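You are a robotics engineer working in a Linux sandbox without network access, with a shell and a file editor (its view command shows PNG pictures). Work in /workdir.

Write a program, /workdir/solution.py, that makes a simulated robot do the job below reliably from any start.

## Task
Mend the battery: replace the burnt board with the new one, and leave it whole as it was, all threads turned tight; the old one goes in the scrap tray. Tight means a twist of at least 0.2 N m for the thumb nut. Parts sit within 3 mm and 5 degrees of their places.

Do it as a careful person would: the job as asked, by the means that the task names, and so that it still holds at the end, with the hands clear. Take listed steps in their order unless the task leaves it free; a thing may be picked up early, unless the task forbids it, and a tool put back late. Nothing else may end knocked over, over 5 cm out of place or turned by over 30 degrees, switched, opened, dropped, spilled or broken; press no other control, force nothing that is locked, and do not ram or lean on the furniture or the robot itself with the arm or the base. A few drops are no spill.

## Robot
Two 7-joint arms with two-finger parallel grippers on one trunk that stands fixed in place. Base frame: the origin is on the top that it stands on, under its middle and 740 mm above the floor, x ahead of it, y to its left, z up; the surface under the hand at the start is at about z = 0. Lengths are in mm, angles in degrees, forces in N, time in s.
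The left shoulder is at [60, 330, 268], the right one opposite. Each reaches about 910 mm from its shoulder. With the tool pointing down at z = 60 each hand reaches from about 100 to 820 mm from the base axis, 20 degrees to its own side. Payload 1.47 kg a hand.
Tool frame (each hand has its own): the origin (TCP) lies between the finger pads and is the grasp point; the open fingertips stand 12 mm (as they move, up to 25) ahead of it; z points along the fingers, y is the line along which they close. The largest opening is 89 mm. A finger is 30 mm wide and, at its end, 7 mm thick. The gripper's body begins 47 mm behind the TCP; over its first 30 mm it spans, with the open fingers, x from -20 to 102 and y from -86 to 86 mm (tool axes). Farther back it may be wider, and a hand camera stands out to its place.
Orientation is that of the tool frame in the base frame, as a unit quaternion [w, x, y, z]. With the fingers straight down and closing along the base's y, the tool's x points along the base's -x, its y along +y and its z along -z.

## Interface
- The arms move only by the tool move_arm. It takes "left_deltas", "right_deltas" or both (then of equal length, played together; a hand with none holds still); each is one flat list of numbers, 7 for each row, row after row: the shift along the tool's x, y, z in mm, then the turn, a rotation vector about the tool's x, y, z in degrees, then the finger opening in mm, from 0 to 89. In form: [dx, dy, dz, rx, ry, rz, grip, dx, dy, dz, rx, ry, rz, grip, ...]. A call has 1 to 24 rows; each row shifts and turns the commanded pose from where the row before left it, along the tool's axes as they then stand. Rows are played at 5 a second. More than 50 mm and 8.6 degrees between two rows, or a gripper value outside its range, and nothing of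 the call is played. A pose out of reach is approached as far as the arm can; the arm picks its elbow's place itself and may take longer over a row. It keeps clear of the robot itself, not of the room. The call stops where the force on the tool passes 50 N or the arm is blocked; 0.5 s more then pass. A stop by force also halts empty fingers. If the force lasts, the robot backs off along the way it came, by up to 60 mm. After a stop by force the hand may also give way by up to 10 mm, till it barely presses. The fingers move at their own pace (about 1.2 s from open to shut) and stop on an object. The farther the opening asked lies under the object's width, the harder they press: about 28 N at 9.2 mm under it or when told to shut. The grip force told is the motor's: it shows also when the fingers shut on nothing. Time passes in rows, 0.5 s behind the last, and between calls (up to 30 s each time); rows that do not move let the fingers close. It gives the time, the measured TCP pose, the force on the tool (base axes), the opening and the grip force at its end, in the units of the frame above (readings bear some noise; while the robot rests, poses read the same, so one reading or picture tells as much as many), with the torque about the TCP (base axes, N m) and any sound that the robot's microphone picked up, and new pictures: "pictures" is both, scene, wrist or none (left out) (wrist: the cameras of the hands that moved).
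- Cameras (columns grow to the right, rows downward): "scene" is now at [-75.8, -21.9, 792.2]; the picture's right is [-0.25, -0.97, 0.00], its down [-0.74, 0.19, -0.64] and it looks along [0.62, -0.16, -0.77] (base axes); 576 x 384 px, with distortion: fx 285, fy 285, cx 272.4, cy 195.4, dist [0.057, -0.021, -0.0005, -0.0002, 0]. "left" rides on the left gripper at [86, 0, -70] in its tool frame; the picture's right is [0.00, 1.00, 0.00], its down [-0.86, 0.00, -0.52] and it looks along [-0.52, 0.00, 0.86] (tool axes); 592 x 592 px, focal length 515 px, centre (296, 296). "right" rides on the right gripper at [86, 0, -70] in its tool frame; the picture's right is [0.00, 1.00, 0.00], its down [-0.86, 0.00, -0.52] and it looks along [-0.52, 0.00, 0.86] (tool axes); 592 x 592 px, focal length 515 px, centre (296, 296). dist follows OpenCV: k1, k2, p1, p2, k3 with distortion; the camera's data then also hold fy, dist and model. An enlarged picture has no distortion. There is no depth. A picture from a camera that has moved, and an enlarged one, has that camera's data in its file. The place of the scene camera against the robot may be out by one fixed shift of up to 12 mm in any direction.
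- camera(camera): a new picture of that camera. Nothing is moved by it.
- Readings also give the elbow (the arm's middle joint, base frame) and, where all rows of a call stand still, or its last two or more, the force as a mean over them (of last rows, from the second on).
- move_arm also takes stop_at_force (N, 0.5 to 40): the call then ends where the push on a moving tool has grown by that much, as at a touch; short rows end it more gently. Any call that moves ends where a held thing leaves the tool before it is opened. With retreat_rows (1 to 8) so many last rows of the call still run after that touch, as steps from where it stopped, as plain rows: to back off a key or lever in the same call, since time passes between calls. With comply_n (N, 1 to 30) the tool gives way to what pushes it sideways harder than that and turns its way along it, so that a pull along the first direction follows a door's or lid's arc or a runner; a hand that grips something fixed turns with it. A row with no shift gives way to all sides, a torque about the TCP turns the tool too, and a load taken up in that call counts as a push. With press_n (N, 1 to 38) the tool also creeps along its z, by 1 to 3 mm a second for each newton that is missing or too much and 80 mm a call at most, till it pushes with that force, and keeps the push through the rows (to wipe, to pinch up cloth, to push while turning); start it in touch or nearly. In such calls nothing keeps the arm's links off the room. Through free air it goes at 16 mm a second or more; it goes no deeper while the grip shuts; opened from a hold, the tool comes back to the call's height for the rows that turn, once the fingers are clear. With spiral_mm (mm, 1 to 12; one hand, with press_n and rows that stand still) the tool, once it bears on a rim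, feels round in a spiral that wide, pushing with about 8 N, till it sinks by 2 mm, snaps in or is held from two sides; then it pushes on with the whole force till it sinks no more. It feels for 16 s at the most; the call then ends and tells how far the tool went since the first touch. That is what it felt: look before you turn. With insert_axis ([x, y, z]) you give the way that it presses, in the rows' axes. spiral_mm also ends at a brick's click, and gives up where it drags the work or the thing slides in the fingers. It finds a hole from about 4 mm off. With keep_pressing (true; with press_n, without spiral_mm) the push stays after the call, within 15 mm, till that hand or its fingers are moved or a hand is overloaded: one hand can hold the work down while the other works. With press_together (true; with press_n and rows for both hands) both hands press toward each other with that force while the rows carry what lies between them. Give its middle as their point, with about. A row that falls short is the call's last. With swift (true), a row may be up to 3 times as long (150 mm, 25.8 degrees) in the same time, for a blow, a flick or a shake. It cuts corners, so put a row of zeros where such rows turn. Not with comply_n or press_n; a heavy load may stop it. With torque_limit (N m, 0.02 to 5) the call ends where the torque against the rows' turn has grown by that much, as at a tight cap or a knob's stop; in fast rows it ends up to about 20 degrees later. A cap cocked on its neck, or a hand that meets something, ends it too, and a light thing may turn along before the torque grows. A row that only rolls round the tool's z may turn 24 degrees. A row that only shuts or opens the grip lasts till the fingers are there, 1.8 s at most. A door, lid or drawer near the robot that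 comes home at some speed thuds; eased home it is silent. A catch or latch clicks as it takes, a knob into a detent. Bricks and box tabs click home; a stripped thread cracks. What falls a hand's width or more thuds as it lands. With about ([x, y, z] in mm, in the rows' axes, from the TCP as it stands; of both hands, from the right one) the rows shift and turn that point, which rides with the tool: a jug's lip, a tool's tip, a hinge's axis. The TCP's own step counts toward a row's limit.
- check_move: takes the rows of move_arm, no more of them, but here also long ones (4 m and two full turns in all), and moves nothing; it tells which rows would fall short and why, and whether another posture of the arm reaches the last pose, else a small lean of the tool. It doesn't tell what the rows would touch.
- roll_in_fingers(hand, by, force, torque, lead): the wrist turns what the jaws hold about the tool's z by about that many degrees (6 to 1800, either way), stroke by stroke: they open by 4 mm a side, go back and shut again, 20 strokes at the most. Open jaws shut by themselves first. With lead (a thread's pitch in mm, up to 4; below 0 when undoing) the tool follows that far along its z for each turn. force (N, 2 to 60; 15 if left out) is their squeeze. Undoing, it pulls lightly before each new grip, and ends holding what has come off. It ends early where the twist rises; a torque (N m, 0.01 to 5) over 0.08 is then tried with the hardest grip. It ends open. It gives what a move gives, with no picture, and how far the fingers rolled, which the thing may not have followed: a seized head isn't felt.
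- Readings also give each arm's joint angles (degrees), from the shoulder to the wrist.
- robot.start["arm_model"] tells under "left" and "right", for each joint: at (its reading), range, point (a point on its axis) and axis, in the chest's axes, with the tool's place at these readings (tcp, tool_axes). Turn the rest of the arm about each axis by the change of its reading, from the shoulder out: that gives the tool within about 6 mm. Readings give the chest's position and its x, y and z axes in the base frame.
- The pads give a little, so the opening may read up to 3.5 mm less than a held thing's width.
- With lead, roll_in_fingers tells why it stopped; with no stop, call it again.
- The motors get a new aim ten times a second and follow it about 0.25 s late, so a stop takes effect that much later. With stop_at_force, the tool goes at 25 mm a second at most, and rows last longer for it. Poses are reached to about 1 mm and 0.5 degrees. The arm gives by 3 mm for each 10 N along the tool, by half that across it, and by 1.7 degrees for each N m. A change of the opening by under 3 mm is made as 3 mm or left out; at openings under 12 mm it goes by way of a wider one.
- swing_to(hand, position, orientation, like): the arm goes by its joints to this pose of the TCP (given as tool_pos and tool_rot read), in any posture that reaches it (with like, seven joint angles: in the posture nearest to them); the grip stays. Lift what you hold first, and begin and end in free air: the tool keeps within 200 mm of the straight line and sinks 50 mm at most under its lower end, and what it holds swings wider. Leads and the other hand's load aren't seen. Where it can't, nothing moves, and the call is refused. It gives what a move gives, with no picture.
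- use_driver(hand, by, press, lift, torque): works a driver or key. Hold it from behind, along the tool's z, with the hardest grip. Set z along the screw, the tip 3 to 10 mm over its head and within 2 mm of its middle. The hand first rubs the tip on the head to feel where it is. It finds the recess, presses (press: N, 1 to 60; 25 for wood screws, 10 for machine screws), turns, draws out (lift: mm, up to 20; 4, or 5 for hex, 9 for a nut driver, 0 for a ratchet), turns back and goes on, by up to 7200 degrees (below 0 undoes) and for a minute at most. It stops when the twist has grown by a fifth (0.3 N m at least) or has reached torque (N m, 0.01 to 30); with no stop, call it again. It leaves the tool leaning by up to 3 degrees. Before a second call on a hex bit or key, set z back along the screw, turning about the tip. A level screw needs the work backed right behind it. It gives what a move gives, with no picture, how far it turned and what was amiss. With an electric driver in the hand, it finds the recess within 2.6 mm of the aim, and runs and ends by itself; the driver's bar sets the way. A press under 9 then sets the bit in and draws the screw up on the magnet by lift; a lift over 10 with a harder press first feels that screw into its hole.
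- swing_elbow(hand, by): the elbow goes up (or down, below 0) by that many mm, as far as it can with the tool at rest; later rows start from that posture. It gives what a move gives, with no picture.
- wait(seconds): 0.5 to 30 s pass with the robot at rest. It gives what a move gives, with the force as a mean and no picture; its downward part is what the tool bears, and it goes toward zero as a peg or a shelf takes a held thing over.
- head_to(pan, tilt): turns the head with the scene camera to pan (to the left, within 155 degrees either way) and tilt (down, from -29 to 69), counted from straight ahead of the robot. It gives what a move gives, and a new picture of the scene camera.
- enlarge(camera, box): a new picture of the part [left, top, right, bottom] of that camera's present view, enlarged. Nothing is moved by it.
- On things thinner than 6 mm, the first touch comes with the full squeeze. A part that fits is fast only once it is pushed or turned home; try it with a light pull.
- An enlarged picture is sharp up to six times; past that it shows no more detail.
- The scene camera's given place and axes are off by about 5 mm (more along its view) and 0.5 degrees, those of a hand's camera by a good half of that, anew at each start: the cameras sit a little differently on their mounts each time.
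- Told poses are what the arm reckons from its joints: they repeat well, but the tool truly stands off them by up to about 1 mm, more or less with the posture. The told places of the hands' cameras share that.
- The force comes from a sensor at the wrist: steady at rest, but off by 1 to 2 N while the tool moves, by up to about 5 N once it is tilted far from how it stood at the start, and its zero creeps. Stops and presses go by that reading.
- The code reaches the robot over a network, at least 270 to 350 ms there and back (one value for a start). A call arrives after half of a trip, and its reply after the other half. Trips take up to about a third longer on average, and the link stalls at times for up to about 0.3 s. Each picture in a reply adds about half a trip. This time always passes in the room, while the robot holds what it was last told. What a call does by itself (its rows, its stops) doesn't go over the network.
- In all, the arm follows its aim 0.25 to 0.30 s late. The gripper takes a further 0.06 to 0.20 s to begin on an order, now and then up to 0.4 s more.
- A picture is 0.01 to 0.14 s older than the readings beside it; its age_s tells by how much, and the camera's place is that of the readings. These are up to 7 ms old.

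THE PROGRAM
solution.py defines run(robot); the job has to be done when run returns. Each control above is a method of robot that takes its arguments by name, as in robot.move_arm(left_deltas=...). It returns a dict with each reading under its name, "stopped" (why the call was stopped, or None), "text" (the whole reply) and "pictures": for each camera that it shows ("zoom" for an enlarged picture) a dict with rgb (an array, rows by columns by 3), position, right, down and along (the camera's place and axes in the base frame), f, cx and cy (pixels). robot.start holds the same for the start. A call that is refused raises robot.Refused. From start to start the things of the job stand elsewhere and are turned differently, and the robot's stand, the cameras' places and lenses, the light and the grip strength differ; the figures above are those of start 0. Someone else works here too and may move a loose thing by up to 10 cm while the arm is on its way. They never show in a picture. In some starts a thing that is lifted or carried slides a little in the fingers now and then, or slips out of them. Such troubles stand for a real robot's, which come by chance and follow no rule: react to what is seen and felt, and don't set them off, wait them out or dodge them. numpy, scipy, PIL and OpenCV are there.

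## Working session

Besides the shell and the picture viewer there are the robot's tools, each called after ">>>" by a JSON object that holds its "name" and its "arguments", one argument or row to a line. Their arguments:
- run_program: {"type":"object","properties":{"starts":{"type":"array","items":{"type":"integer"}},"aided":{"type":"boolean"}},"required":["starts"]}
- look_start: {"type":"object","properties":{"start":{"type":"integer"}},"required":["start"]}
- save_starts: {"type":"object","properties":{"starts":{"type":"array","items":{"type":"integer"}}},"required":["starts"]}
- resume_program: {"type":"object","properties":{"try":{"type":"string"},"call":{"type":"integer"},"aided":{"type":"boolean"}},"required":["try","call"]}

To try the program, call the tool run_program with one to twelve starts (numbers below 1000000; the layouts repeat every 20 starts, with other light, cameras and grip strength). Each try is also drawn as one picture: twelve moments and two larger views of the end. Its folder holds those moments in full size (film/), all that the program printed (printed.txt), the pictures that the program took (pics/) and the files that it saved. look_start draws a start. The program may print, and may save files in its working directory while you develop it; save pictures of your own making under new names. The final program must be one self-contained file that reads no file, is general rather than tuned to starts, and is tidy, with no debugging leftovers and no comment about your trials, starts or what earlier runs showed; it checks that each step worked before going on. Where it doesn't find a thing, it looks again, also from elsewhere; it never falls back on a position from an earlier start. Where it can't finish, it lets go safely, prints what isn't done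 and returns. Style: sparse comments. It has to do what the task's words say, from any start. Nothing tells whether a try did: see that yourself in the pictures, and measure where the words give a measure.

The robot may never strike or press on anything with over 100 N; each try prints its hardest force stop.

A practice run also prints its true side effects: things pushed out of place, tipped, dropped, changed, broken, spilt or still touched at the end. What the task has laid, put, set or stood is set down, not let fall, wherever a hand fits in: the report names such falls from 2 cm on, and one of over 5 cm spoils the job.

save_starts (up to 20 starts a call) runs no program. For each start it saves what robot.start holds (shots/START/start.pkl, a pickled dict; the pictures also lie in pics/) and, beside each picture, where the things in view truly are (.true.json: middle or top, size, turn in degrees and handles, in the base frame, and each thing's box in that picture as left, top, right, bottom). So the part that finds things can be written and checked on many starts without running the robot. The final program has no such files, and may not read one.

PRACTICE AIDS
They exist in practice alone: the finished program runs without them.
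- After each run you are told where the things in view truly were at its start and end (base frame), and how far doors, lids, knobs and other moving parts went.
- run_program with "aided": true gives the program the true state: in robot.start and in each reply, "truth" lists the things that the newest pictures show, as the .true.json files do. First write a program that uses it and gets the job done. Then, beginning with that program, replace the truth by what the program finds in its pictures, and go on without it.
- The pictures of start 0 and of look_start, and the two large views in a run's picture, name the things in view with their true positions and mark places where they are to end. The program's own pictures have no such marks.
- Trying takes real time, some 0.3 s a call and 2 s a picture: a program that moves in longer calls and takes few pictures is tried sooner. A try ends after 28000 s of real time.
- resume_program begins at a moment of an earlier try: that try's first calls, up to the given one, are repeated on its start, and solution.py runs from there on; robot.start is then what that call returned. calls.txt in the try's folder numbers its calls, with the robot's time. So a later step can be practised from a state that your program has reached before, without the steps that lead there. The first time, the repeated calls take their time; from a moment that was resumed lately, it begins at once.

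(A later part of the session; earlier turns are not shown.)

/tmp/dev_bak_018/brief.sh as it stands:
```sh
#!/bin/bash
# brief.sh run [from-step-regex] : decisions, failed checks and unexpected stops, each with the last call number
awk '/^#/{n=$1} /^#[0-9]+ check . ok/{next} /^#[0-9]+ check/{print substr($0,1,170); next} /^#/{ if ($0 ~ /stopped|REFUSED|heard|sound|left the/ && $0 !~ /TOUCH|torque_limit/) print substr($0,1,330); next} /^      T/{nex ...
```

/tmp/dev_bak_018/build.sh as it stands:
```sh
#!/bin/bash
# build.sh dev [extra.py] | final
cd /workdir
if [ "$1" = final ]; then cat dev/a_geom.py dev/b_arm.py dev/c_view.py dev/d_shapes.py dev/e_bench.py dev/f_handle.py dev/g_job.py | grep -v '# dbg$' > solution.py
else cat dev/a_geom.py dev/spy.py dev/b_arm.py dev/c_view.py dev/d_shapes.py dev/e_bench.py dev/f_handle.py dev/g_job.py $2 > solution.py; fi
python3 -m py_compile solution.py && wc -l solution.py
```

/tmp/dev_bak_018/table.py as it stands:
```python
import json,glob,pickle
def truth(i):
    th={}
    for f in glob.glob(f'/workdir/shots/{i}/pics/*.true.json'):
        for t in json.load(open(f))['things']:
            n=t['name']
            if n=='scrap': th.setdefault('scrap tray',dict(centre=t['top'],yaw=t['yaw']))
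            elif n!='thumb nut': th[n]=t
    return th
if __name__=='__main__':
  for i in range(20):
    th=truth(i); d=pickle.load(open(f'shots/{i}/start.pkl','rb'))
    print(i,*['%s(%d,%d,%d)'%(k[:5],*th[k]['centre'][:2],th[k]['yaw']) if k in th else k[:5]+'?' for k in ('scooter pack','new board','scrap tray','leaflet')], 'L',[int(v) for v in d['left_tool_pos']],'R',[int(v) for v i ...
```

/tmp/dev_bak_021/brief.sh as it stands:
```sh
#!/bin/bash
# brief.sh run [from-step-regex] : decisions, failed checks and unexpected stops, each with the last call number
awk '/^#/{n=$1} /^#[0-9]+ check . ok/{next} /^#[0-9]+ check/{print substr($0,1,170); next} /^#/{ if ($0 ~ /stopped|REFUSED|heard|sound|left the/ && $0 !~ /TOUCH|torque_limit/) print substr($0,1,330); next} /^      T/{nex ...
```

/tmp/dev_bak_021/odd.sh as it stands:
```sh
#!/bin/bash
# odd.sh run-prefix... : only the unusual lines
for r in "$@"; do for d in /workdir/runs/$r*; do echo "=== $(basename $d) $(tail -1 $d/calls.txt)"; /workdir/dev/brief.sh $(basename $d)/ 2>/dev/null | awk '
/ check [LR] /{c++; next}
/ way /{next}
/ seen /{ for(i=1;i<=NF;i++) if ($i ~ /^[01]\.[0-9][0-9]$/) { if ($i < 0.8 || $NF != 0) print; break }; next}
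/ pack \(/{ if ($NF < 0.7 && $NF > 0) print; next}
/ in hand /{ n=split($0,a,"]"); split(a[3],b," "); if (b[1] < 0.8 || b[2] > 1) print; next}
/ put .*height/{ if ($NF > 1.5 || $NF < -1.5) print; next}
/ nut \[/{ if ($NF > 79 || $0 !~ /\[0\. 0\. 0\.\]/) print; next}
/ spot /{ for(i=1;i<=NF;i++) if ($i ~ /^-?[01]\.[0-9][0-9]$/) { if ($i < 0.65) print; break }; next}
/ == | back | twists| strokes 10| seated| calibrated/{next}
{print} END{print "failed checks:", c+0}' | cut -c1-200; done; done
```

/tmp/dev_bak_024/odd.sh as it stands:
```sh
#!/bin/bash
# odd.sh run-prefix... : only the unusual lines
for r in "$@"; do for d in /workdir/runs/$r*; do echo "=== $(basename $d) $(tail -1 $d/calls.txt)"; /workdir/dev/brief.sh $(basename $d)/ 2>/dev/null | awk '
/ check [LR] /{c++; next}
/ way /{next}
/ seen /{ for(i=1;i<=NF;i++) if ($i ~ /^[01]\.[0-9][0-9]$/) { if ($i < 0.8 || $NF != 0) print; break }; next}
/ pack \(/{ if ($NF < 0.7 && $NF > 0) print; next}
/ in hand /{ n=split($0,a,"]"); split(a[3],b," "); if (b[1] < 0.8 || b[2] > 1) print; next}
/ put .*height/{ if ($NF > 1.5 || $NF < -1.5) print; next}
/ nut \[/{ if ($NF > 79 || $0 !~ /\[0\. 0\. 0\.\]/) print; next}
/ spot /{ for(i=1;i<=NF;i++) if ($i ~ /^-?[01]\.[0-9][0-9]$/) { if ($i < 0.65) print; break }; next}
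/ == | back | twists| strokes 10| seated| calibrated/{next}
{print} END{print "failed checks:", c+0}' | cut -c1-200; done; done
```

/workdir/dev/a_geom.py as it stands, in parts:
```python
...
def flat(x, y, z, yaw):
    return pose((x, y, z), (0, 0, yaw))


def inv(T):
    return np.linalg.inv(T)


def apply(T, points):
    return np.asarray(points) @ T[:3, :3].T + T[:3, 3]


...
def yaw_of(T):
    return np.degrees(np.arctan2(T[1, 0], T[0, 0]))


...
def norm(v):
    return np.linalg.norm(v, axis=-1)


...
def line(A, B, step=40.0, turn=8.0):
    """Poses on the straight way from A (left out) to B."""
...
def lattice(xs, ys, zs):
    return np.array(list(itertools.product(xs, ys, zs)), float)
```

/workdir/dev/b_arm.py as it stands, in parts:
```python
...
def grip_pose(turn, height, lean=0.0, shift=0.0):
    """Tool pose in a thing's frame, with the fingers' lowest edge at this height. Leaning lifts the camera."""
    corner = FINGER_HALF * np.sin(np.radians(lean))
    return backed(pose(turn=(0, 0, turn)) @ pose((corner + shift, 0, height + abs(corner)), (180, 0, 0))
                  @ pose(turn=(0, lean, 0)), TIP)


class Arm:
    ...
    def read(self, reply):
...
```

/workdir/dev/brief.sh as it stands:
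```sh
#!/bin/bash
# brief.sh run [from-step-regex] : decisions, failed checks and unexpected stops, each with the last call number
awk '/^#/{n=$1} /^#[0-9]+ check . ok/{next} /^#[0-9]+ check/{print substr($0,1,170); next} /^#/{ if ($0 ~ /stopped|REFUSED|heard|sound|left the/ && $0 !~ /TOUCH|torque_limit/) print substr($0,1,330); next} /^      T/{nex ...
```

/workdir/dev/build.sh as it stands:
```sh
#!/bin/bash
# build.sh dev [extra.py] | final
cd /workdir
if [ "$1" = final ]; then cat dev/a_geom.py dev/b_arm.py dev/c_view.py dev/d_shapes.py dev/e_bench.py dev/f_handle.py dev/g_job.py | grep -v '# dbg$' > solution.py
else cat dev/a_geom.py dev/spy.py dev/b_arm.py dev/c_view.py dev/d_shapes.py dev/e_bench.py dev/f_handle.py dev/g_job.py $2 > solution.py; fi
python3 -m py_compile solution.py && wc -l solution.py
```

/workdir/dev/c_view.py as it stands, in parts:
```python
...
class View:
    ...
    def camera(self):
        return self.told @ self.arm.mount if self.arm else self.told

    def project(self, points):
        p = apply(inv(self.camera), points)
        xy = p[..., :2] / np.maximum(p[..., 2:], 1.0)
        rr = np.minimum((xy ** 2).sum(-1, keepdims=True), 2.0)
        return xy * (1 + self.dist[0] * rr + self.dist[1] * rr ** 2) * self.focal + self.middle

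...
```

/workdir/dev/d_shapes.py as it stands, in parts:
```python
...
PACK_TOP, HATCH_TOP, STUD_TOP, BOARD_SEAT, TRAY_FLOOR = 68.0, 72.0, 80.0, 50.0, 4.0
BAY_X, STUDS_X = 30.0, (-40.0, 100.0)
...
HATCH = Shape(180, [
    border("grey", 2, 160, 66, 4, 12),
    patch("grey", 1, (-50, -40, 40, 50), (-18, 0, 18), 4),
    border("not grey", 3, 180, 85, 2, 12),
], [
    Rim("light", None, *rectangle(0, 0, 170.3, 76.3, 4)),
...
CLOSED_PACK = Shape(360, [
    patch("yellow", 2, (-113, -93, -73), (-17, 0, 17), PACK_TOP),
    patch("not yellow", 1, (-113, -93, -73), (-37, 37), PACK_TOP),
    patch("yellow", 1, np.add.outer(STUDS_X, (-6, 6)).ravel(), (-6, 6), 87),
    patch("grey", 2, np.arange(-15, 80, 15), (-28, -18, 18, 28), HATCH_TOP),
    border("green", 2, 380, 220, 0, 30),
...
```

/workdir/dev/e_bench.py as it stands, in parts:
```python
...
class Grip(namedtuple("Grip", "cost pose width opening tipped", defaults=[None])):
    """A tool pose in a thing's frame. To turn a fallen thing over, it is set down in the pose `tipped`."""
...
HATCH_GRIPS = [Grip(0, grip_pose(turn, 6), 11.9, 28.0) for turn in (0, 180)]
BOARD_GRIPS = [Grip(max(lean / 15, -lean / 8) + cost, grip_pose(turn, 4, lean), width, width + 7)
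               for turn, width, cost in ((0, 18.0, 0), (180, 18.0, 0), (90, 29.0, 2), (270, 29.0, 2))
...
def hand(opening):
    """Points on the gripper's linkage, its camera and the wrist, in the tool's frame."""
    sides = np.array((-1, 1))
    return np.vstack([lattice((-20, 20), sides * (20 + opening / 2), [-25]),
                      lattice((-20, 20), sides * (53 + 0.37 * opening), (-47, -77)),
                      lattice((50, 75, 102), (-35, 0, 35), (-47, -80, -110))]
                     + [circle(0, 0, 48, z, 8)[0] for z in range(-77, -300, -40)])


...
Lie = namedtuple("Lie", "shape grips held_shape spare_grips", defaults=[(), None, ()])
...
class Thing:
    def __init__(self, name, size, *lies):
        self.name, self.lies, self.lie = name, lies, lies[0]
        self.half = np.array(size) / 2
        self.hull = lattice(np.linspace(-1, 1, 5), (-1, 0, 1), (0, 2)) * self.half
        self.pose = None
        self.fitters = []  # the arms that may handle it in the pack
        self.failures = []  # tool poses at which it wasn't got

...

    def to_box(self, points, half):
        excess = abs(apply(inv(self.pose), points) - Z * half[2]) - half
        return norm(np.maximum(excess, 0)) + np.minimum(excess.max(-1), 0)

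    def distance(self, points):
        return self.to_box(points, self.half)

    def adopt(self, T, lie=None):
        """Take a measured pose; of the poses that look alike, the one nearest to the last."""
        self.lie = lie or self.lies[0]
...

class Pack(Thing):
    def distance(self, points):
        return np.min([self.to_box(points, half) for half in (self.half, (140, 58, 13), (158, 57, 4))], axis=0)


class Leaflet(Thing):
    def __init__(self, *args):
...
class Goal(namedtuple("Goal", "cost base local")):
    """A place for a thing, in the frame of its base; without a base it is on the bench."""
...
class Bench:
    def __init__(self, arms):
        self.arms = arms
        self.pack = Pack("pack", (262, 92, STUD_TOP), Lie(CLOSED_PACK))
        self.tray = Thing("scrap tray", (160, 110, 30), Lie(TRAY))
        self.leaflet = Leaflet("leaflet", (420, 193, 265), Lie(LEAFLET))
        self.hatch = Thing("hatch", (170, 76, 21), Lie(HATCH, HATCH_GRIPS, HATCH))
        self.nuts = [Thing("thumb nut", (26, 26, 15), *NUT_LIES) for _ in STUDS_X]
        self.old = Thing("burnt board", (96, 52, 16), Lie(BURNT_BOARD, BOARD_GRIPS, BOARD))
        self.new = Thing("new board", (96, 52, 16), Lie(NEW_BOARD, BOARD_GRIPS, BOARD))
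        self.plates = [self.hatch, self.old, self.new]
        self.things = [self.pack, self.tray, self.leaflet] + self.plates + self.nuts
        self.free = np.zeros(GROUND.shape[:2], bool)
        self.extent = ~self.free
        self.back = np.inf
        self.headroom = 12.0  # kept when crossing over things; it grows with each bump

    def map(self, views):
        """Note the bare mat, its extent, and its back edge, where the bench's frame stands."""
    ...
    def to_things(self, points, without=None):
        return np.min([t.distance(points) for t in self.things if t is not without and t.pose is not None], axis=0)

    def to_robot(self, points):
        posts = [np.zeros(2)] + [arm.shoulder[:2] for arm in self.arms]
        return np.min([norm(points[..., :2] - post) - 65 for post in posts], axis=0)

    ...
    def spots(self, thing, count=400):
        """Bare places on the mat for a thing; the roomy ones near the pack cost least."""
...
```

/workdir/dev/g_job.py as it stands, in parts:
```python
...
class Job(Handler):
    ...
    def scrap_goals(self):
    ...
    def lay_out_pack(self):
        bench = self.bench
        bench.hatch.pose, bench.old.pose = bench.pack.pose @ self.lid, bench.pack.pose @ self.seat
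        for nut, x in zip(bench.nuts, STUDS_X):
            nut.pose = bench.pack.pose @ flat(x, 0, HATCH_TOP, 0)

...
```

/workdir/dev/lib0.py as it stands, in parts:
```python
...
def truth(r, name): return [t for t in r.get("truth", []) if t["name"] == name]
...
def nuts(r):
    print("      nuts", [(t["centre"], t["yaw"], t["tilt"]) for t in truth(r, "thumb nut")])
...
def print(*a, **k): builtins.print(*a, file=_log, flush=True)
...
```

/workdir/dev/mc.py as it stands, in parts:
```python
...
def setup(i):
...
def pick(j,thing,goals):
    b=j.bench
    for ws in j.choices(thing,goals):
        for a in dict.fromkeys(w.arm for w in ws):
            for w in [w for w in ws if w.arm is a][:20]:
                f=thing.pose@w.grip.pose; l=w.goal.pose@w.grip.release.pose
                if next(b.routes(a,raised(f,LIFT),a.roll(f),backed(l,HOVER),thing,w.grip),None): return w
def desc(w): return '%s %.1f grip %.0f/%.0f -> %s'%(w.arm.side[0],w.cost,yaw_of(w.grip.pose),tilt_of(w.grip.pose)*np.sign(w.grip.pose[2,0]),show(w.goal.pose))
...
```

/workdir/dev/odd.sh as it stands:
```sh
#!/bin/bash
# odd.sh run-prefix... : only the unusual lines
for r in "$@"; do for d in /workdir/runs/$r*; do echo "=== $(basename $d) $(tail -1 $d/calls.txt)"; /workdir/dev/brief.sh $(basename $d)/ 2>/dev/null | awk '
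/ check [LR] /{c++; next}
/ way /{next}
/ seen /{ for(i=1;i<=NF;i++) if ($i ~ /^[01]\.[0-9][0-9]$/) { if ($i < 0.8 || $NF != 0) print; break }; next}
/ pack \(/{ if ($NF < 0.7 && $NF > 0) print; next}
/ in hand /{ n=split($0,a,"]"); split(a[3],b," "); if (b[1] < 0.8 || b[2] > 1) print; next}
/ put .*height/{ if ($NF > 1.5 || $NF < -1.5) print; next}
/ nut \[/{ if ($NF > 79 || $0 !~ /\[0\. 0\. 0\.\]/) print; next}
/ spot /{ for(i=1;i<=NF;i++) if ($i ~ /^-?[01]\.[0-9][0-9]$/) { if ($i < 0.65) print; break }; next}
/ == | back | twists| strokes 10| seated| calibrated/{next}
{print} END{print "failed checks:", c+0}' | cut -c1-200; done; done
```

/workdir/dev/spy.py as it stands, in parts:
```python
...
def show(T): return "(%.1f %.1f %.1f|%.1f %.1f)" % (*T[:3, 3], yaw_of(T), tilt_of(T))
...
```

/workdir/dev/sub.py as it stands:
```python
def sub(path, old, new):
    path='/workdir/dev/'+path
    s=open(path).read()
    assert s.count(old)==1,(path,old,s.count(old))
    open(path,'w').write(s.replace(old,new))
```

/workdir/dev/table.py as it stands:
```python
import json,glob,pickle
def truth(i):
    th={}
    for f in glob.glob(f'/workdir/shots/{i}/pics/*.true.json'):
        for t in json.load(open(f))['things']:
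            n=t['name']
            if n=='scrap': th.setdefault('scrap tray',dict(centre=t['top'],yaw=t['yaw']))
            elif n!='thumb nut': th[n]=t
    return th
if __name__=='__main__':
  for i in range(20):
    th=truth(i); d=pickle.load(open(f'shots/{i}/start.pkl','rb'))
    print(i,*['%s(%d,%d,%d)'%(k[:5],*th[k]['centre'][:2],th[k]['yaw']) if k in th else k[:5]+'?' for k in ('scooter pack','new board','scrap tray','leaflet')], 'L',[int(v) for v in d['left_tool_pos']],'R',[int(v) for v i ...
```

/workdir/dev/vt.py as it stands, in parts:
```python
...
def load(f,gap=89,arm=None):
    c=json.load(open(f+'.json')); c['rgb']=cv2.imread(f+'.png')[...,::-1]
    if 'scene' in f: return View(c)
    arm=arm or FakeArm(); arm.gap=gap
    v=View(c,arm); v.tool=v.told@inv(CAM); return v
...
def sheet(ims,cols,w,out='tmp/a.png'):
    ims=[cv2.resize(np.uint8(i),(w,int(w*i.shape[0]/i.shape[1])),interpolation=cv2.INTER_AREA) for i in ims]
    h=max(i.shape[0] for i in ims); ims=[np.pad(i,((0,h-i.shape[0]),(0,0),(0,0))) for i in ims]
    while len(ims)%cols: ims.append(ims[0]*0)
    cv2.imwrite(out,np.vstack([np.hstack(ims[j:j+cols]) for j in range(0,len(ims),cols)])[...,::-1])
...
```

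View /workdir/runs/025_start107/film.png

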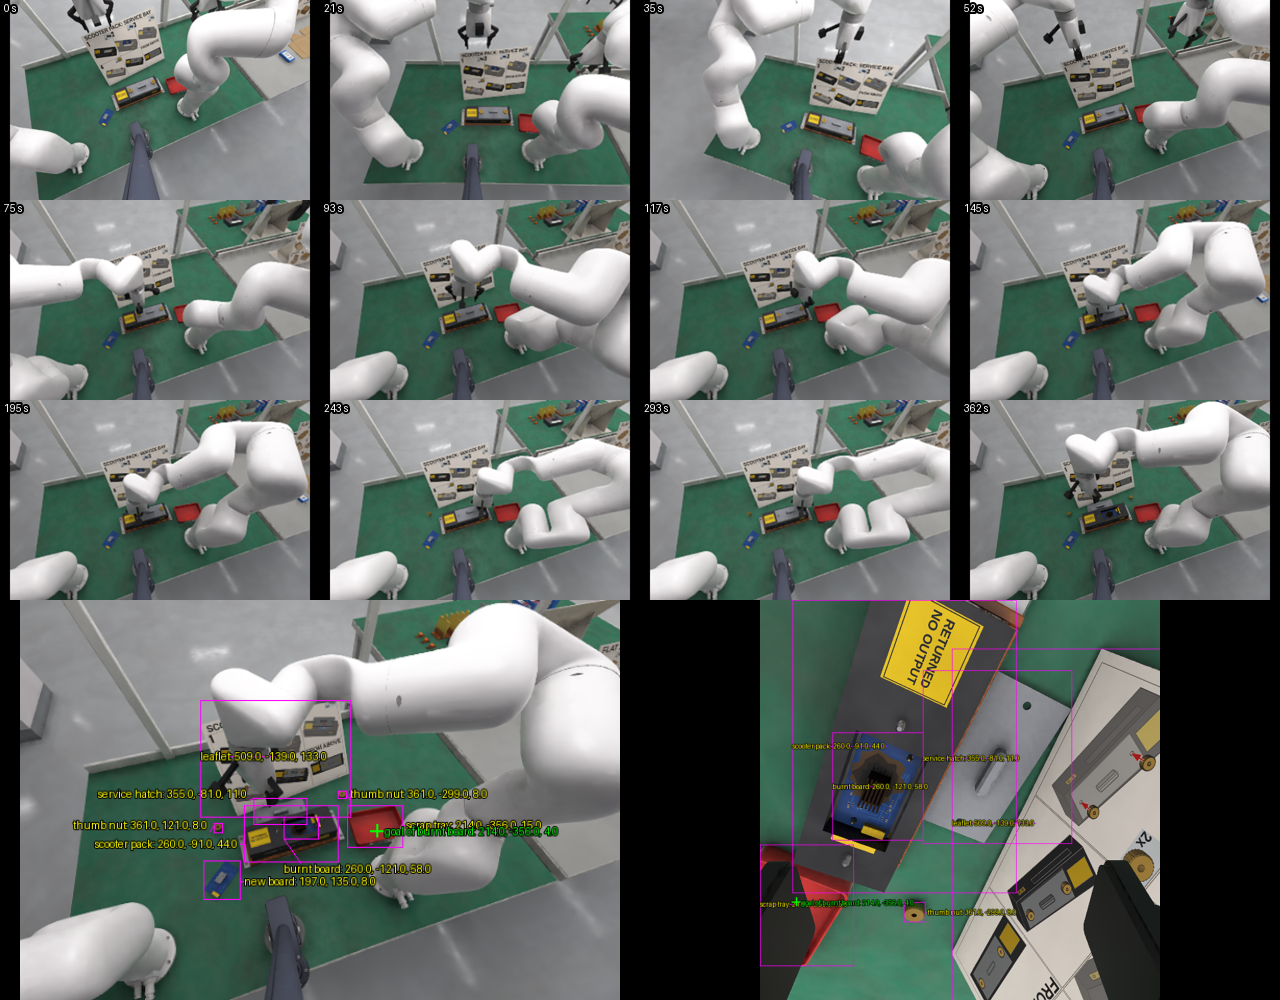

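```bash
cd /workdir; cat > tmp/h.py <<'E'
exec(open('/workdir/dev/vt.py').read())
ims=[]
for i in range(20):
    th=truth(i); h=th['service hatch']; T=flat(*h['centre'][:2],68,h['yaw'])
    for side in ('left','right'):
        v=load(f'shots/{i}/pics/000_{side}')
        px=v.project(apply(T,lattice((-45,45),(-25,25),[21])))
        if (px>0).all() and (px<592).all():
            xs,ys=np.meshgrid(np.arange(-50,50,.25),np.arange(-30,30,.25))
            P=v.project(apply(T,np.stack([xs,ys,xs*0+20],-1))).astype('f4')
            im=cv2.remap(v.rgb,P[...,0],P[...,1],cv2.INTER_CUBIC)
            for x in range(-40,41,10): cv2.line(im,(int((x+50)*4),0),(int((x+50)*4),15),(255,0,0))
            ims.append((norm(v.camera[:3,3]-T[:3,3]),np.clip(im*1.3,0,255)))
ims.sort(key=lambda a:a[0]); print(len(ims)); sheet([a[1] for a in ims[:6]],3,400)
E
python3 tmp/h.py
```

```text
10
```

View /workdir/tmp/a.png

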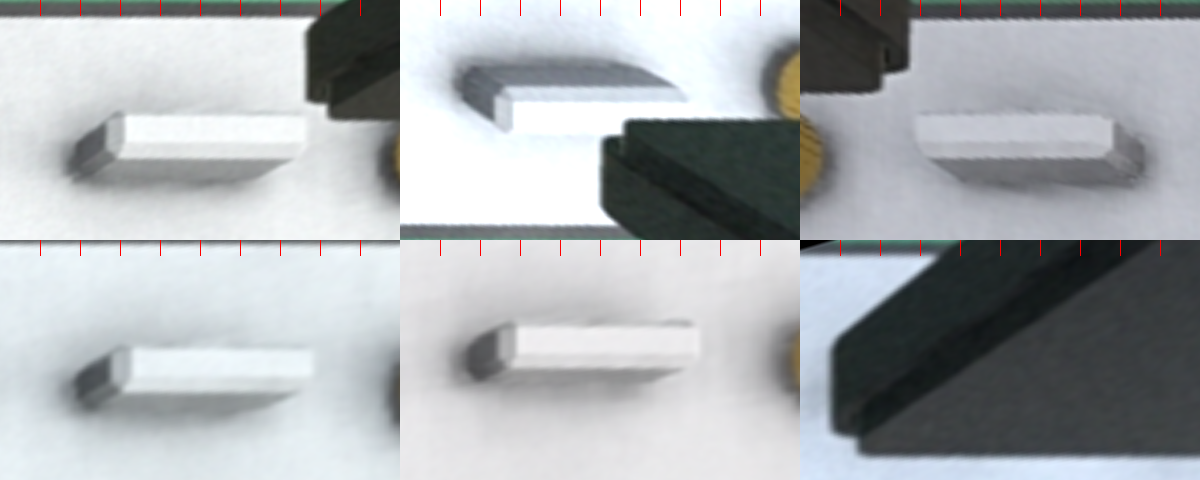

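```bash
cd /workdir/dev; python3 - <<'E'
from sub import sub
sub('e_bench.py','''    def __init__(self, name, size, *lies):
        self.name, self.lies, self.lie = name, lies, lies[0]
        self.half = np.array(size) / 2
''','''    """Something on the bench. Its bulk is made up of blocks, each given as x, length, width and height."""

    def __init__(self, name, size, *lies, blocks=None):
        self.name, self.lies, self.lie = name, lies, lies[0]
        self.half = np.array(size) / 2
        self.blocks = np.array(blocks or [(0, *size)])
''')
sub('e_bench.py','''    def to_box(self, points, half):
        excess = abs(apply(inv(self.pose), points) - Z * half[2]) - half
        return norm(np.maximum(excess, 0)) + np.minimum(excess.max(-1), 0)

    def distance(self, points):
        return self.to_box(points, self.half)
''','''    def distance(self, points):
        halves = self.blocks[:, 1:] / 2
        excess = abs(apply(inv(self.pose), points)[..., None, :] - self.blocks[:, :1] * X - halves * Z) - halves
        return (norm(np.maximum(excess, 0)) + np.minimum(excess.max(-1), 0)).min(-1)
''')
sub('e_bench.py','''class Pack(Thing):
    def distance(self, points):
        return np.min([self.to_box(points, half) for half in (self.half, (140, 58, 13), (158, 57, 4))], axis=0)


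''','')
sub('e_bench.py','''        self.pack = Pack("pack", (262, 92, STUD_TOP), Lie(CLOSED_PACK))
''','''        self.pack = Thing("pack", (262, 92, STUD_TOP), Lie(CLOSED_PACK), blocks=[
            (0, 262, 92, PACK_TOP), (BAY_X, 160, 24, STUD_TOP), (0, 280, 116, 26), (0, 316, 114, 8)])
''')
sub('e_bench.py','''Lie(HATCH, HATCH_GRIPS, HATCH))''','''Lie(HATCH, HATCH_GRIPS, HATCH, SPARE_HATCH_GRIPS),
                           blocks=[(0, 170, 76, 4), (0, 54, 20, 21)])''')
sub('e_bench.py','''BOARD_GRIPS = [''','''SPARE_HATCH_GRIPS = [Grip(cost + lean / 15, grip_pose(turn + half, height, lean), width, width + 10)
                     for turn, height, width, cost in ((0, 6, 11.9, 0), (0, 12, 11.9, 1), (90, 6, 49.8, 1))
                     for half in (0, 180) for lean in (0, 20, 40)]
BOARD_GRIPS = [''')
sub('e_bench.py','''    return np.vstack([lattice((-20, 20), sides * (20 + opening / 2), [-25]),
''','''    return np.vstack([lattice((-20, 20), sides * (20 + opening / 2), [-25]),
                      lattice((-20, 20), sides * (36 + 0.44 * opening), [-36]),
''')
E
cd ..; dev/build.sh dev; cat > tmp/t2.py <<'E'
import sys; sys.path.insert(0,'/workdir/dev')
from mc import *
from multiprocessing import Pool
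def one(i):
    j,b=setup(i); rng=np.random.default_rng(i); out=[]; act=j.active; stats=[]; t0=time.time(); new0=b.new.pose
    for k in range(int(sys.argv[1])):
        j.active=act; j.lay_out_pack(); b.new.pose=new0
        for t in b.nuts: t.pose=None
        thing=b.plates[k%3]
        if thing is not b.hatch: b.hatch.pose=None
        while 1:
            p=apply(b.pack.pose,(rng.uniform(-230,250),rng.uniform(-200,200),0)); T=flat(*p,rng.uniform(-180,180) if k%2 else yaw_of(b.pack.pose)+rng.uniform(-15,15))
            P=apply(T,lattice(np.linspace(-1,1,13),np.linspace(-1,1,7),(0.2,))*thing.half)
            if b.to_things(P,thing).min()>0 and b.to_robot(P).min()>5: break
        thing.pose=T
        goals=[[Goal(0,b.pack,j.lid)],j.scrap_goals(),[Goal(0,b.pack,j.seat)]][k%3]
        steps=[]; first=show(T)
        for n in range(5):
            w=pick(j,thing,goals)
            if not w: steps.append('NOWAY'); break
            steps.append(desc(w)); j.active=w.arm
            if w.goals is goals: break
            thing.pose=w.goal.pose
        else: steps.append('LOOP')
        stats.append((k%3,len(steps),steps[-1] in('NOWAY','LOOP')))
        if stats[-1][2]: out.append('  S%d %s %s loc %s rob %.0f: %s'%(i,thing.name,first,apply(inv(b.pack.pose),p)[:2].round(),b.to_robot(p),' ; '.join(steps)))
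    s=np.array(stats,float)
    return 'S%d fails %d/%d steps %s %.0fs\n'%(i,s[:,2].sum(),len(s),[round(float(s[s[:,0]==l,1].mean()),1) for l in range(3)],time.time()-t0)+'\n'.join(out)
if __name__=='__main__':
    with Pool(2) as p:
        for r in p.imap(one,map(int,sys.argv[2:])): print(r.rstrip(),flush=True)
E
OMP_NUM_THREADS=1 timeout 570 python3 tmp/t2.py 30 0 1 6 7 11 17 19 2
```

```text
1630 solution.py
S0 fails 0/30 steps [1.1, 1.0, 1.0] 3s
S1 fails 0/30 steps [1.5, 1.1, 1.0] 13s
S6 fails 0/30 steps [1.0, 1.0, 1.0] 2s
S7 fails 0/30 steps [1.1, 1.1, 1.0] 6s
S11 fails 0/30 steps [1.1, 1.0, 1.0] 5s
S17 fails 0/30 steps [1.1, 1.1, 1.0] 6s
S19 fails 0/30 steps [1.1, 1.0, 1.0] 3s
S2 fails 0/30 steps [1.0, 1.0, 1.0] 3s
```

```bash
cd /workdir; OMP_NUM_THREADS=1 timeout 200 python3 tmp/t2.py 150 1 7 17 5; cat > tmp/t3.py <<'E'
import sys; sys.path.insert(0,'/workdir/dev')
from mc import *
j,b=setup(7); b.nuts[0].pose=flat(361,120,0,0); b.nuts[1].pose=flat(361,-299,0,0); b.hatch.pose=flat(355.1,-81.9,0,89.5)
for goals in (b.spots(b.hatch),[Goal(0,b.pack,j.lid)]):
    w=pick(j,b.hatch,goals); print(w and (desc(w),w.grip.width,w.goals is goals))
E
python3 tmp/t3.py; OMP_NUM_THREADS=1 timeout 350 python3 tmp/t.py 18 0 6 17 19
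```

```text
S1 fails 2/150 steps [1.6, 1.2, 1.0] 81s
  S1 hatch (-20.2 176.8 0.0|98.4 0.0) loc [-167. -180.] rob 108: NOWAY
  S1 hatch (-34.7 -160.7 0.0|-96.8 0.0) loc [ 171. -195.] rob 99: NOWAY
S7 fails 0/150 steps [1.2, 1.1, 1.0] 35s
S17 fails 1/150 steps [1.0, 1.1, 1.0] 35s
  S17 hatch (63.8 -117.5 0.0|11.7 0.0) loc [ -23. -196.] rob 69: NOWAY
S5 fails 0/150 steps [1.1, 1.0, 1.0] 33s
('l 13.3 grip 180/0 -> (340.0 220.0 0.0|180.0 0.0)', 11.9, False)
('l 11.3 grip 180/0 -> (320.0 260.0 0.0|60.0 0.0)', 11.9, False)
S0 fails 1/18 steps [1.2, 3.2, 2.2] 47s
  S0 lie 2 (648.5 40.2 0.0|155.5 0.0) loc [108.  80.] rob 585: NOWAY
S6 fails 2/18 steps [1.0, 2.7, 2.2] 43s
  S6 lie 1 (659.7 -64.6 0.0|0.0 0.0) loc [-100.  105.] rob 591: NOWAY
  S6 lie 2 (757.8 -33.2 0.0|107.9 0.0) loc [-198.   73.] rob 693: NOWAY
S17 fails 0/18 steps [1.2, 3.3, 2.7] 61s
S19 fails 0/18 steps [1.7, 3.5, 2.7] 72s
```

>>> {"name": "run_program", "arguments": {
  "starts": [107,101,103,105,108,109,110,113],
  "aided": true
}}

```text
start 107: the program ran to its end; ended at 944 s after 444 calls; force stops 0; side effects: none; picture: runs/026_start107/film.png
truly, at the start (base frame, mm): new board middle [197.0, 135.0, 8.0], turned 133.0 degrees; service hatch middle [260.0, -120.0, 79.0], turned -90.0 degrees; thumb nut middle [260.0, -50.0, 79.0], turned -90.0 degrees; thumb nut middle [260.0, -190.0, 79.0], turned -90.0 degrees; scrap top [214.0, -356.0, 4.0], turned -96.0 degrees; leaflet middle [509.0, -139.0, 133.0], turned -82.0 degrees; scrap tray middle [214.0, -356.0, 15.0], turned -96.0 degrees; scooter pack middle [260.0, -90.0, 44.0], turned -90.0 degrees
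truly, at the end (base frame, mm): service hatch middle [260.0, -120.0, 78.0], turned -90.0 degrees; thumb nut middle [259.0, -50.0, 79.0], turned -159.0 degrees; thumb nut middle [259.0, -190.0, 79.0], turned 160.0 degrees; burnt board middle [212.0, -354.0, 12.0], turned -96.0 degrees; scrap top [214.0, -356.0, 4.0], turned -96.0 degrees; scooter pack middle [259.0, -90.0, 44.0], turned -90.0 degrees; leaflet middle [509.0, -139.0, 133.0], turned -82.0 degrees; scrap tray middle [214.0, -356.0, 15.0], turned -96.0 degrees
The new board is in, the pack is closed with both nuts tight, and the burnt board is in the tray.

start 101: the program ran to its end; ended at 792 s after 388 calls; force stops 0; side effects: none; picture: runs/026_start101/film.png
truly, at the start (base frame, mm): new board middle [249.0, 224.0, 8.0], turned -23.0 degrees; service hatch middle [160.0, -20.0, 79.0], turned -90.0 degrees; thumb nut middle [160.0, 50.0, 79.0], turned -90.0 degrees; thumb nut middle [160.0, -90.0, 79.0], turned -90.0 degrees; scrap top [226.0, -312.0, 4.0], turned -69.0 degrees; leaflet middle [458.0, 0.0, 133.0], turned -83.0 degrees; scooter pack middle [160.0, 10.0, 44.0], turned -90.0 degrees; scrap tray middle [226.0, -312.0, 15.0], turned -69.0 degrees
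truly, at the end (base frame, mm): service hatch middle [160.0, -21.0, 78.0], turned -90.0 degrees; thumb nut middle [160.0, 49.0, 79.0], turned 129.0 degrees; thumb nut middle [160.0, -91.0, 79.0], turned -56.0 degrees; burnt board middle [227.0, -311.0, 12.0], turned -69.0 degrees; scrap top [226.0, -312.0, 4.0], turned -69.0 degrees; scooter pack middle [160.0, 9.0, 44.0], turned -90.0 degrees; leaflet middle [458.0, 0.0, 133.0], turned -83.0 degrees; scrap tray middle [226.0, -312.0, 15.0], turned -69.0 degrees
The new board is in, the pack is closed with both nuts tight, and the burnt board is in the tray.

start 103: the program ran to its end; ended at 751 s after 328 calls; force stops 0; side effects: none; picture: runs/026_start103/film.png
truly, at the start (base frame, mm): new board middle [197.0, 228.0, 8.0], turned 42.0 degrees; service hatch middle [260.0, -70.0, 79.0], turned -90.0 degrees; thumb nut middle [260.0, 0.0, 79.0], turned -90.0 degrees; thumb nut middle [260.0, -140.0, 79.0], turned -90.0 degrees; scrap top [223.0, -388.0, 4.0], turned -104.0 degrees; scooter pack middle [260.0, -40.0, 44.0], turned -90.0 degrees; leaflet middle [554.0, -131.0, 133.0], turned -102.0 degrees; scrap tray middle [223.0, -388.0, 15.0], turned -104.0 degrees
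truly, at the end (base frame, mm): service hatch middle [261.0, -70.0, 78.0], turned -90.0 degrees; thumb nut middle [260.0, -1.0, 79.0], turned 152.0 degrees; thumb nut middle [260.0, -141.0, 79.0], turned 135.0 degrees; burnt board middle [226.0, -380.0, 12.0], turned -104.0 degrees; scrap top [223.0, -388.0, 4.0], turned -104.0 degrees; scooter pack middle [260.0, -41.0, 44.0], turned -90.0 degrees; leaflet middle [554.0, -131.0, 133.0], turned -102.0 degrees; scrap tray middle [223.0, -388.0, 15.0], turned -104.0 degrees
The new board is in, the pack is closed with both nuts tight, and the burnt board is in the tray.

start 105: the program ran to its end; ended at 697 s after 298 calls; force stops 0; side effects: none; picture: runs/026_start105/film.png
truly, at the start (base frame, mm): new board middle [282.0, -103.0, 8.0], turned 54.0 degrees; service hatch middle [570.0, -40.0, 79.0], turned 0.0 degrees; thumb nut middle [500.0, -40.0, 79.0], turned 0.0 degrees; thumb nut middle [640.0, -40.0, 79.0], turned 0.0 degrees; scrap top [875.0, -126.0, 4.0], turned -29.0 degrees; leaflet middle [679.0, 201.0, 133.0], turned 17.0 degrees; scooter pack middle [540.0, -40.0, 44.0], turned 0.0 degrees
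truly, at the end (base frame, mm): service hatch middle [571.0, -40.0, 78.0], turned 0.0 degrees; thumb nut middle [501.0, -39.0, 79.0], turned -142.0 degrees; thumb nut middle [641.0, -39.0, 79.0], turned -153.0 degrees; burnt board middle [864.0, -120.0, 12.0], turned -9.0 degrees; scrap top [875.0, -126.0, 4.0], turned -29.0 degrees; scooter pack middle [541.0, -39.0, 44.0], turned 0.0 degrees; leaflet middle [679.0, 201.0, 133.0], turned 17.0 degrees; scrap tray middle [875.0, -126.0, 15.0], turned -29.0 degrees
The new board is in, the pack is closed with both nuts tight, and the burnt board is in the tray.

start 108: the program ran to its end; ended at 733 s after 327 calls; force stops 0; side effects: none; picture: runs/026_start108/film.png
truly, at the start (base frame, mm): new board middle [276.0, 194.0, 8.0], turned -26.0 degrees; service hatch middle [260.0, -70.0, 79.0], turned -90.0 degrees; thumb nut middle [260.0, 0.0, 79.0], turned -90.0 degrees; thumb nut middle [260.0, -140.0, 79.0], turned -90.0 degrees; scrap top [252.0, -303.0, 4.0], turned -108.0 degrees; leaflet middle [518.0, -229.0, 133.0], turned -79.0 degrees; scrap tray middle [252.0, -303.0, 15.0], turned -108.0 degrees; scooter pack middle [260.0, -40.0, 44.0], turned -90.0 degrees
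truly, at the end (base frame, mm): service hatch middle [261.0, -70.0, 78.0], turned -90.0 degrees; thumb nut middle [261.0, 0.0, 79.0], turned 121.0 degrees; thumb nut middle [261.0, -140.0, 79.0], turned 136.0 degrees; burnt board middle [252.0, -305.0, 12.0], turned -109.0 degrees; scrap top [252.0, -303.0, 4.0], turned -108.0 degrees; scooter pack middle [261.0, -40.0, 44.0], turned -90.0 degrees; scrap tray middle [252.0, -303.0, 15.0], turned -108.0 degrees; leaflet middle [518.0, -229.0, 133.0], turned -79.0 degrees
The new board is in, the pack is closed with both nuts tight, and the burnt board is in the tray.

start 109: the program ran to its end; ended at 676 s after 294 calls; force stops 0; side effects: none; picture: runs/026_start109/film.png
truly, at the start (base frame, mm): new board middle [242.0, -164.0, 8.0], turned -152.0 degrees; service hatch middle [570.0, -40.0, 79.0], turned 0.0 degrees; thumb nut middle [500.0, -40.0, 79.0], turned 0.0 degrees; thumb nut middle [640.0, -40.0, 79.0], turned 0.0 degrees; scrap top [806.0, -163.0, 4.0], turned 32.0 degrees; scooter pack middle [540.0, -40.0, 44.0], turned 0.0 degrees
truly, at the end (base frame, mm): service hatch middle [571.0, -40.0, 78.0], turned 0.0 degrees; thumb nut middle [501.0, -40.0, 79.0], turned -147.0 degrees; thumb nut middle [641.0, -40.0, 79.0], turned -171.0 degrees; burnt board middle [805.0, -163.0, 12.0], turned 32.0 degrees; scrap top [806.0, -163.0, 4.0], turned 32.0 degrees; scooter pack middle [541.0, -40.0, 44.0], turned 0.0 degrees; leaflet middle [742.0, 205.0, 133.0], turned 1.0 degrees; scrap tray middle [806.0, -163.0, 15.0], turned 32.0 degrees
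The new board is in, the pack is closed with both nuts tight, and the burnt board is in the tray.

start 110: the program ran to its end; ended at 721 s after 314 calls; force stops 0; side effects: none; picture: runs/026_start110/film.png
truly, at the start (base frame, mm): new board middle [271.0, -40.0, 8.0], turned -142.0 degrees; service hatch middle [570.0, -40.0, 79.0], turned 0.0 degrees; thumb nut middle [500.0, -40.0, 79.0], turned 0.0 degrees; thumb nut middle [640.0, -40.0, 79.0], turned 0.0 degrees; scrap top [872.0, -102.0, 4.0], turned -4.0 degrees; scooter pack middle [540.0, -40.0, 44.0], turned 0.0 degrees; leaflet middle [563.0, 204.0, 133.0], turned 14.0 degrees
truly, at the end (base frame, mm): new board middle [571.0, -39.0, 58.0], turned 0.0 degrees; service hatch middle [571.0, -39.0, 78.0], turned 0.0 degrees; thumb nut middle [501.0, -39.0, 79.0], turned -150.0 degrees; thumb nut middle [641.0, -39.0, 79.0], turned -152.0 degrees; burnt board middle [872.0, -102.0, 12.0], turned -4.0 degrees; scrap top [872.0, -102.0, 4.0], turned -4.0 degrees; scooter pack middle [541.0, -39.0, 44.0], turned 0.0 degrees; leaflet middle [563.0, 204.0, 133.0], turned 14.0 degrees; scrap tray middle [872.0, -102.0, 15.0], turned -4.0 degrees
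The new board is in, the pack is closed with both nuts tight, and the burnt board is in the tray.

start 113: the program ran to its end; ended at 749 s after 334 calls; force stops 0; side effects: none; picture: runs/026_start113/film.png
truly, at the start (base frame, mm): new board middle [241.0, 285.0, 8.0], turned -114.0 degrees; service hatch middle [260.0, 30.0, 79.0], turned -90.0 degrees; thumb nut middle [260.0, 100.0, 79.0], turned -90.0 degrees; thumb nut middle [260.0, -40.0, 79.0], turned -90.0 degrees; scrap top [272.0, -278.0, 4.0], turned -69.0 degrees; leaflet middle [512.0, -76.0, 133.0], turned -81.0 degrees; scrap tray middle [272.0, -278.0, 15.0], turned -69.0 degrees; scooter pack middle [260.0, 60.0, 44.0], turned -90.0 degrees
truly, at the end (base frame, mm): service hatch middle [261.0, 30.0, 78.0], turned -90.0 degrees; thumb nut middle [260.0, 100.0, 79.0], turned 130.0 degrees; thumb nut middle [260.0, -40.0, 79.0], turned 114.0 degrees; burnt board middle [270.0, -270.0, 12.0], turned -69.0 degrees; scrap top [272.0, -278.0, 4.0], turned -69.0 degrees; scooter pack middle [260.0, 60.0, 44.0], turned -90.0 degrees; leaflet middle [512.0, -76.0, 133.0], turned -81.0 degrees; scrap tray middle [272.0, -278.0, 15.0], turned -69.0 degrees
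The new board is in, the pack is closed with both nuts tight, and the burnt board is in the tray.
```

```bash
cd /workdir; cp -r dev /tmp/dev_bak_026; dev/odd.sh 026 2>&1 | grep -v " turns 6\| closed 0.9" | cut -c1-200 | head -120
```

```text
=== 026_start101 388 791.5 s move_arm
#66 in hand thumb nut [-0.07 0.39 1.56] [ 0.14 0.05 -0. ] 0.81 6 (260.2 -78.9 70.4|0.1 0.4)
#149 seen scrap tray 0.65 (226.3 -311.5 -0.0|111.3 0.0) 0
#186 MISSING new board
#248 in hand hatch [ 0.64 0.21 -0.22] [ 0.05 -0.18 -0. ] 0.81 6 (155.4 -19.6 136.7|-89.7 0.3)
failed checks: 32
=== 026_start103 328 750.8 s move_arm
#326 closed 0.84
failed checks: 4
=== 026_start105 298 696.8 s move_arm
#245 in hand thumb nut [ 0.15 -0.05 0.65] [-0.56 -0.52 -0. ] 0.76 6 (639.7 -39.0 149.3|-123.6 0.9)
failed checks: 0
=== 026_start107 444 943.9 s move_arm
#1 spot scrap tray 0.36 (228.0 -360.0 0.0|91.7 0.0)
#15 spot scrap tray 0.38 (228.0 -360.0 0.0|91.7 0.0)
#239 move_ R t533 n15 g13.2 p[322.0,51.5,158.9] yaw123.6 tilt0.1 q[13,4,43,124,-4,51,-64] F[0.1,0.0,-0.4] Mz-0.01 gap13.2/0 heard: thud / stopped in row 7 (right hand): the held thing left the tool; t
#239 MISSING thumb nut
#331 nut [0. 0. 0.] height 79.35
#335 nut [0. 0. 0.] height 79.39
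#336 move_ R t734 n2 g13.2 p[259.2,-189.9,123.4] yaw154.3 tilt0.2 q[48,-40,-15,168,-12,51,-109] F[-0.1,0.3,-0.3] Mz-0.02 gap12.8/0 stopped in row 2 (right hand): the held thing left the tool; the comm
#336 MISSING thumb nut
#351 MISSING thumb nut
#367 MISSING thumb nut
#372 seen thumb nut 1.00 (260.5 -181.0 50.0|0.0 0.0) 1
#420 turns 5.99
#442 seen thumb nut 0.75 (259.5 -50.7 75.7|0.0 1.3) 0
failed checks: 4
=== 026_start108 327 732.7 s move_arm
failed checks: 0
=== 026_start109 294 676.0 s move_arm
failed checks: 0
=== 026_start110 314 721.2 s move_arm
#115 in hand burnt board [ 0.43 0.11 -1.99] [-0.18 0.41 0.15] 0.82 6 (829.2 -101.4 59.1|-4.3 0.4)
#248 in hand thumb nut [-0.82 -0.52 -0.39] [-0.09 -0.14 0. ] 0.76 6 (641.8 -38.0 148.6|-123.2 0.4)
failed checks: 0
=== 026_start113 334 748.9 s move_arm
#191 in hand hatch [-0.34 -0.1 -0.35] [ 0.42 -0.29 -0.21] 0.79 6 (257.5 28.6 136.3|-90.6 0.5)
failed checks: 0
```

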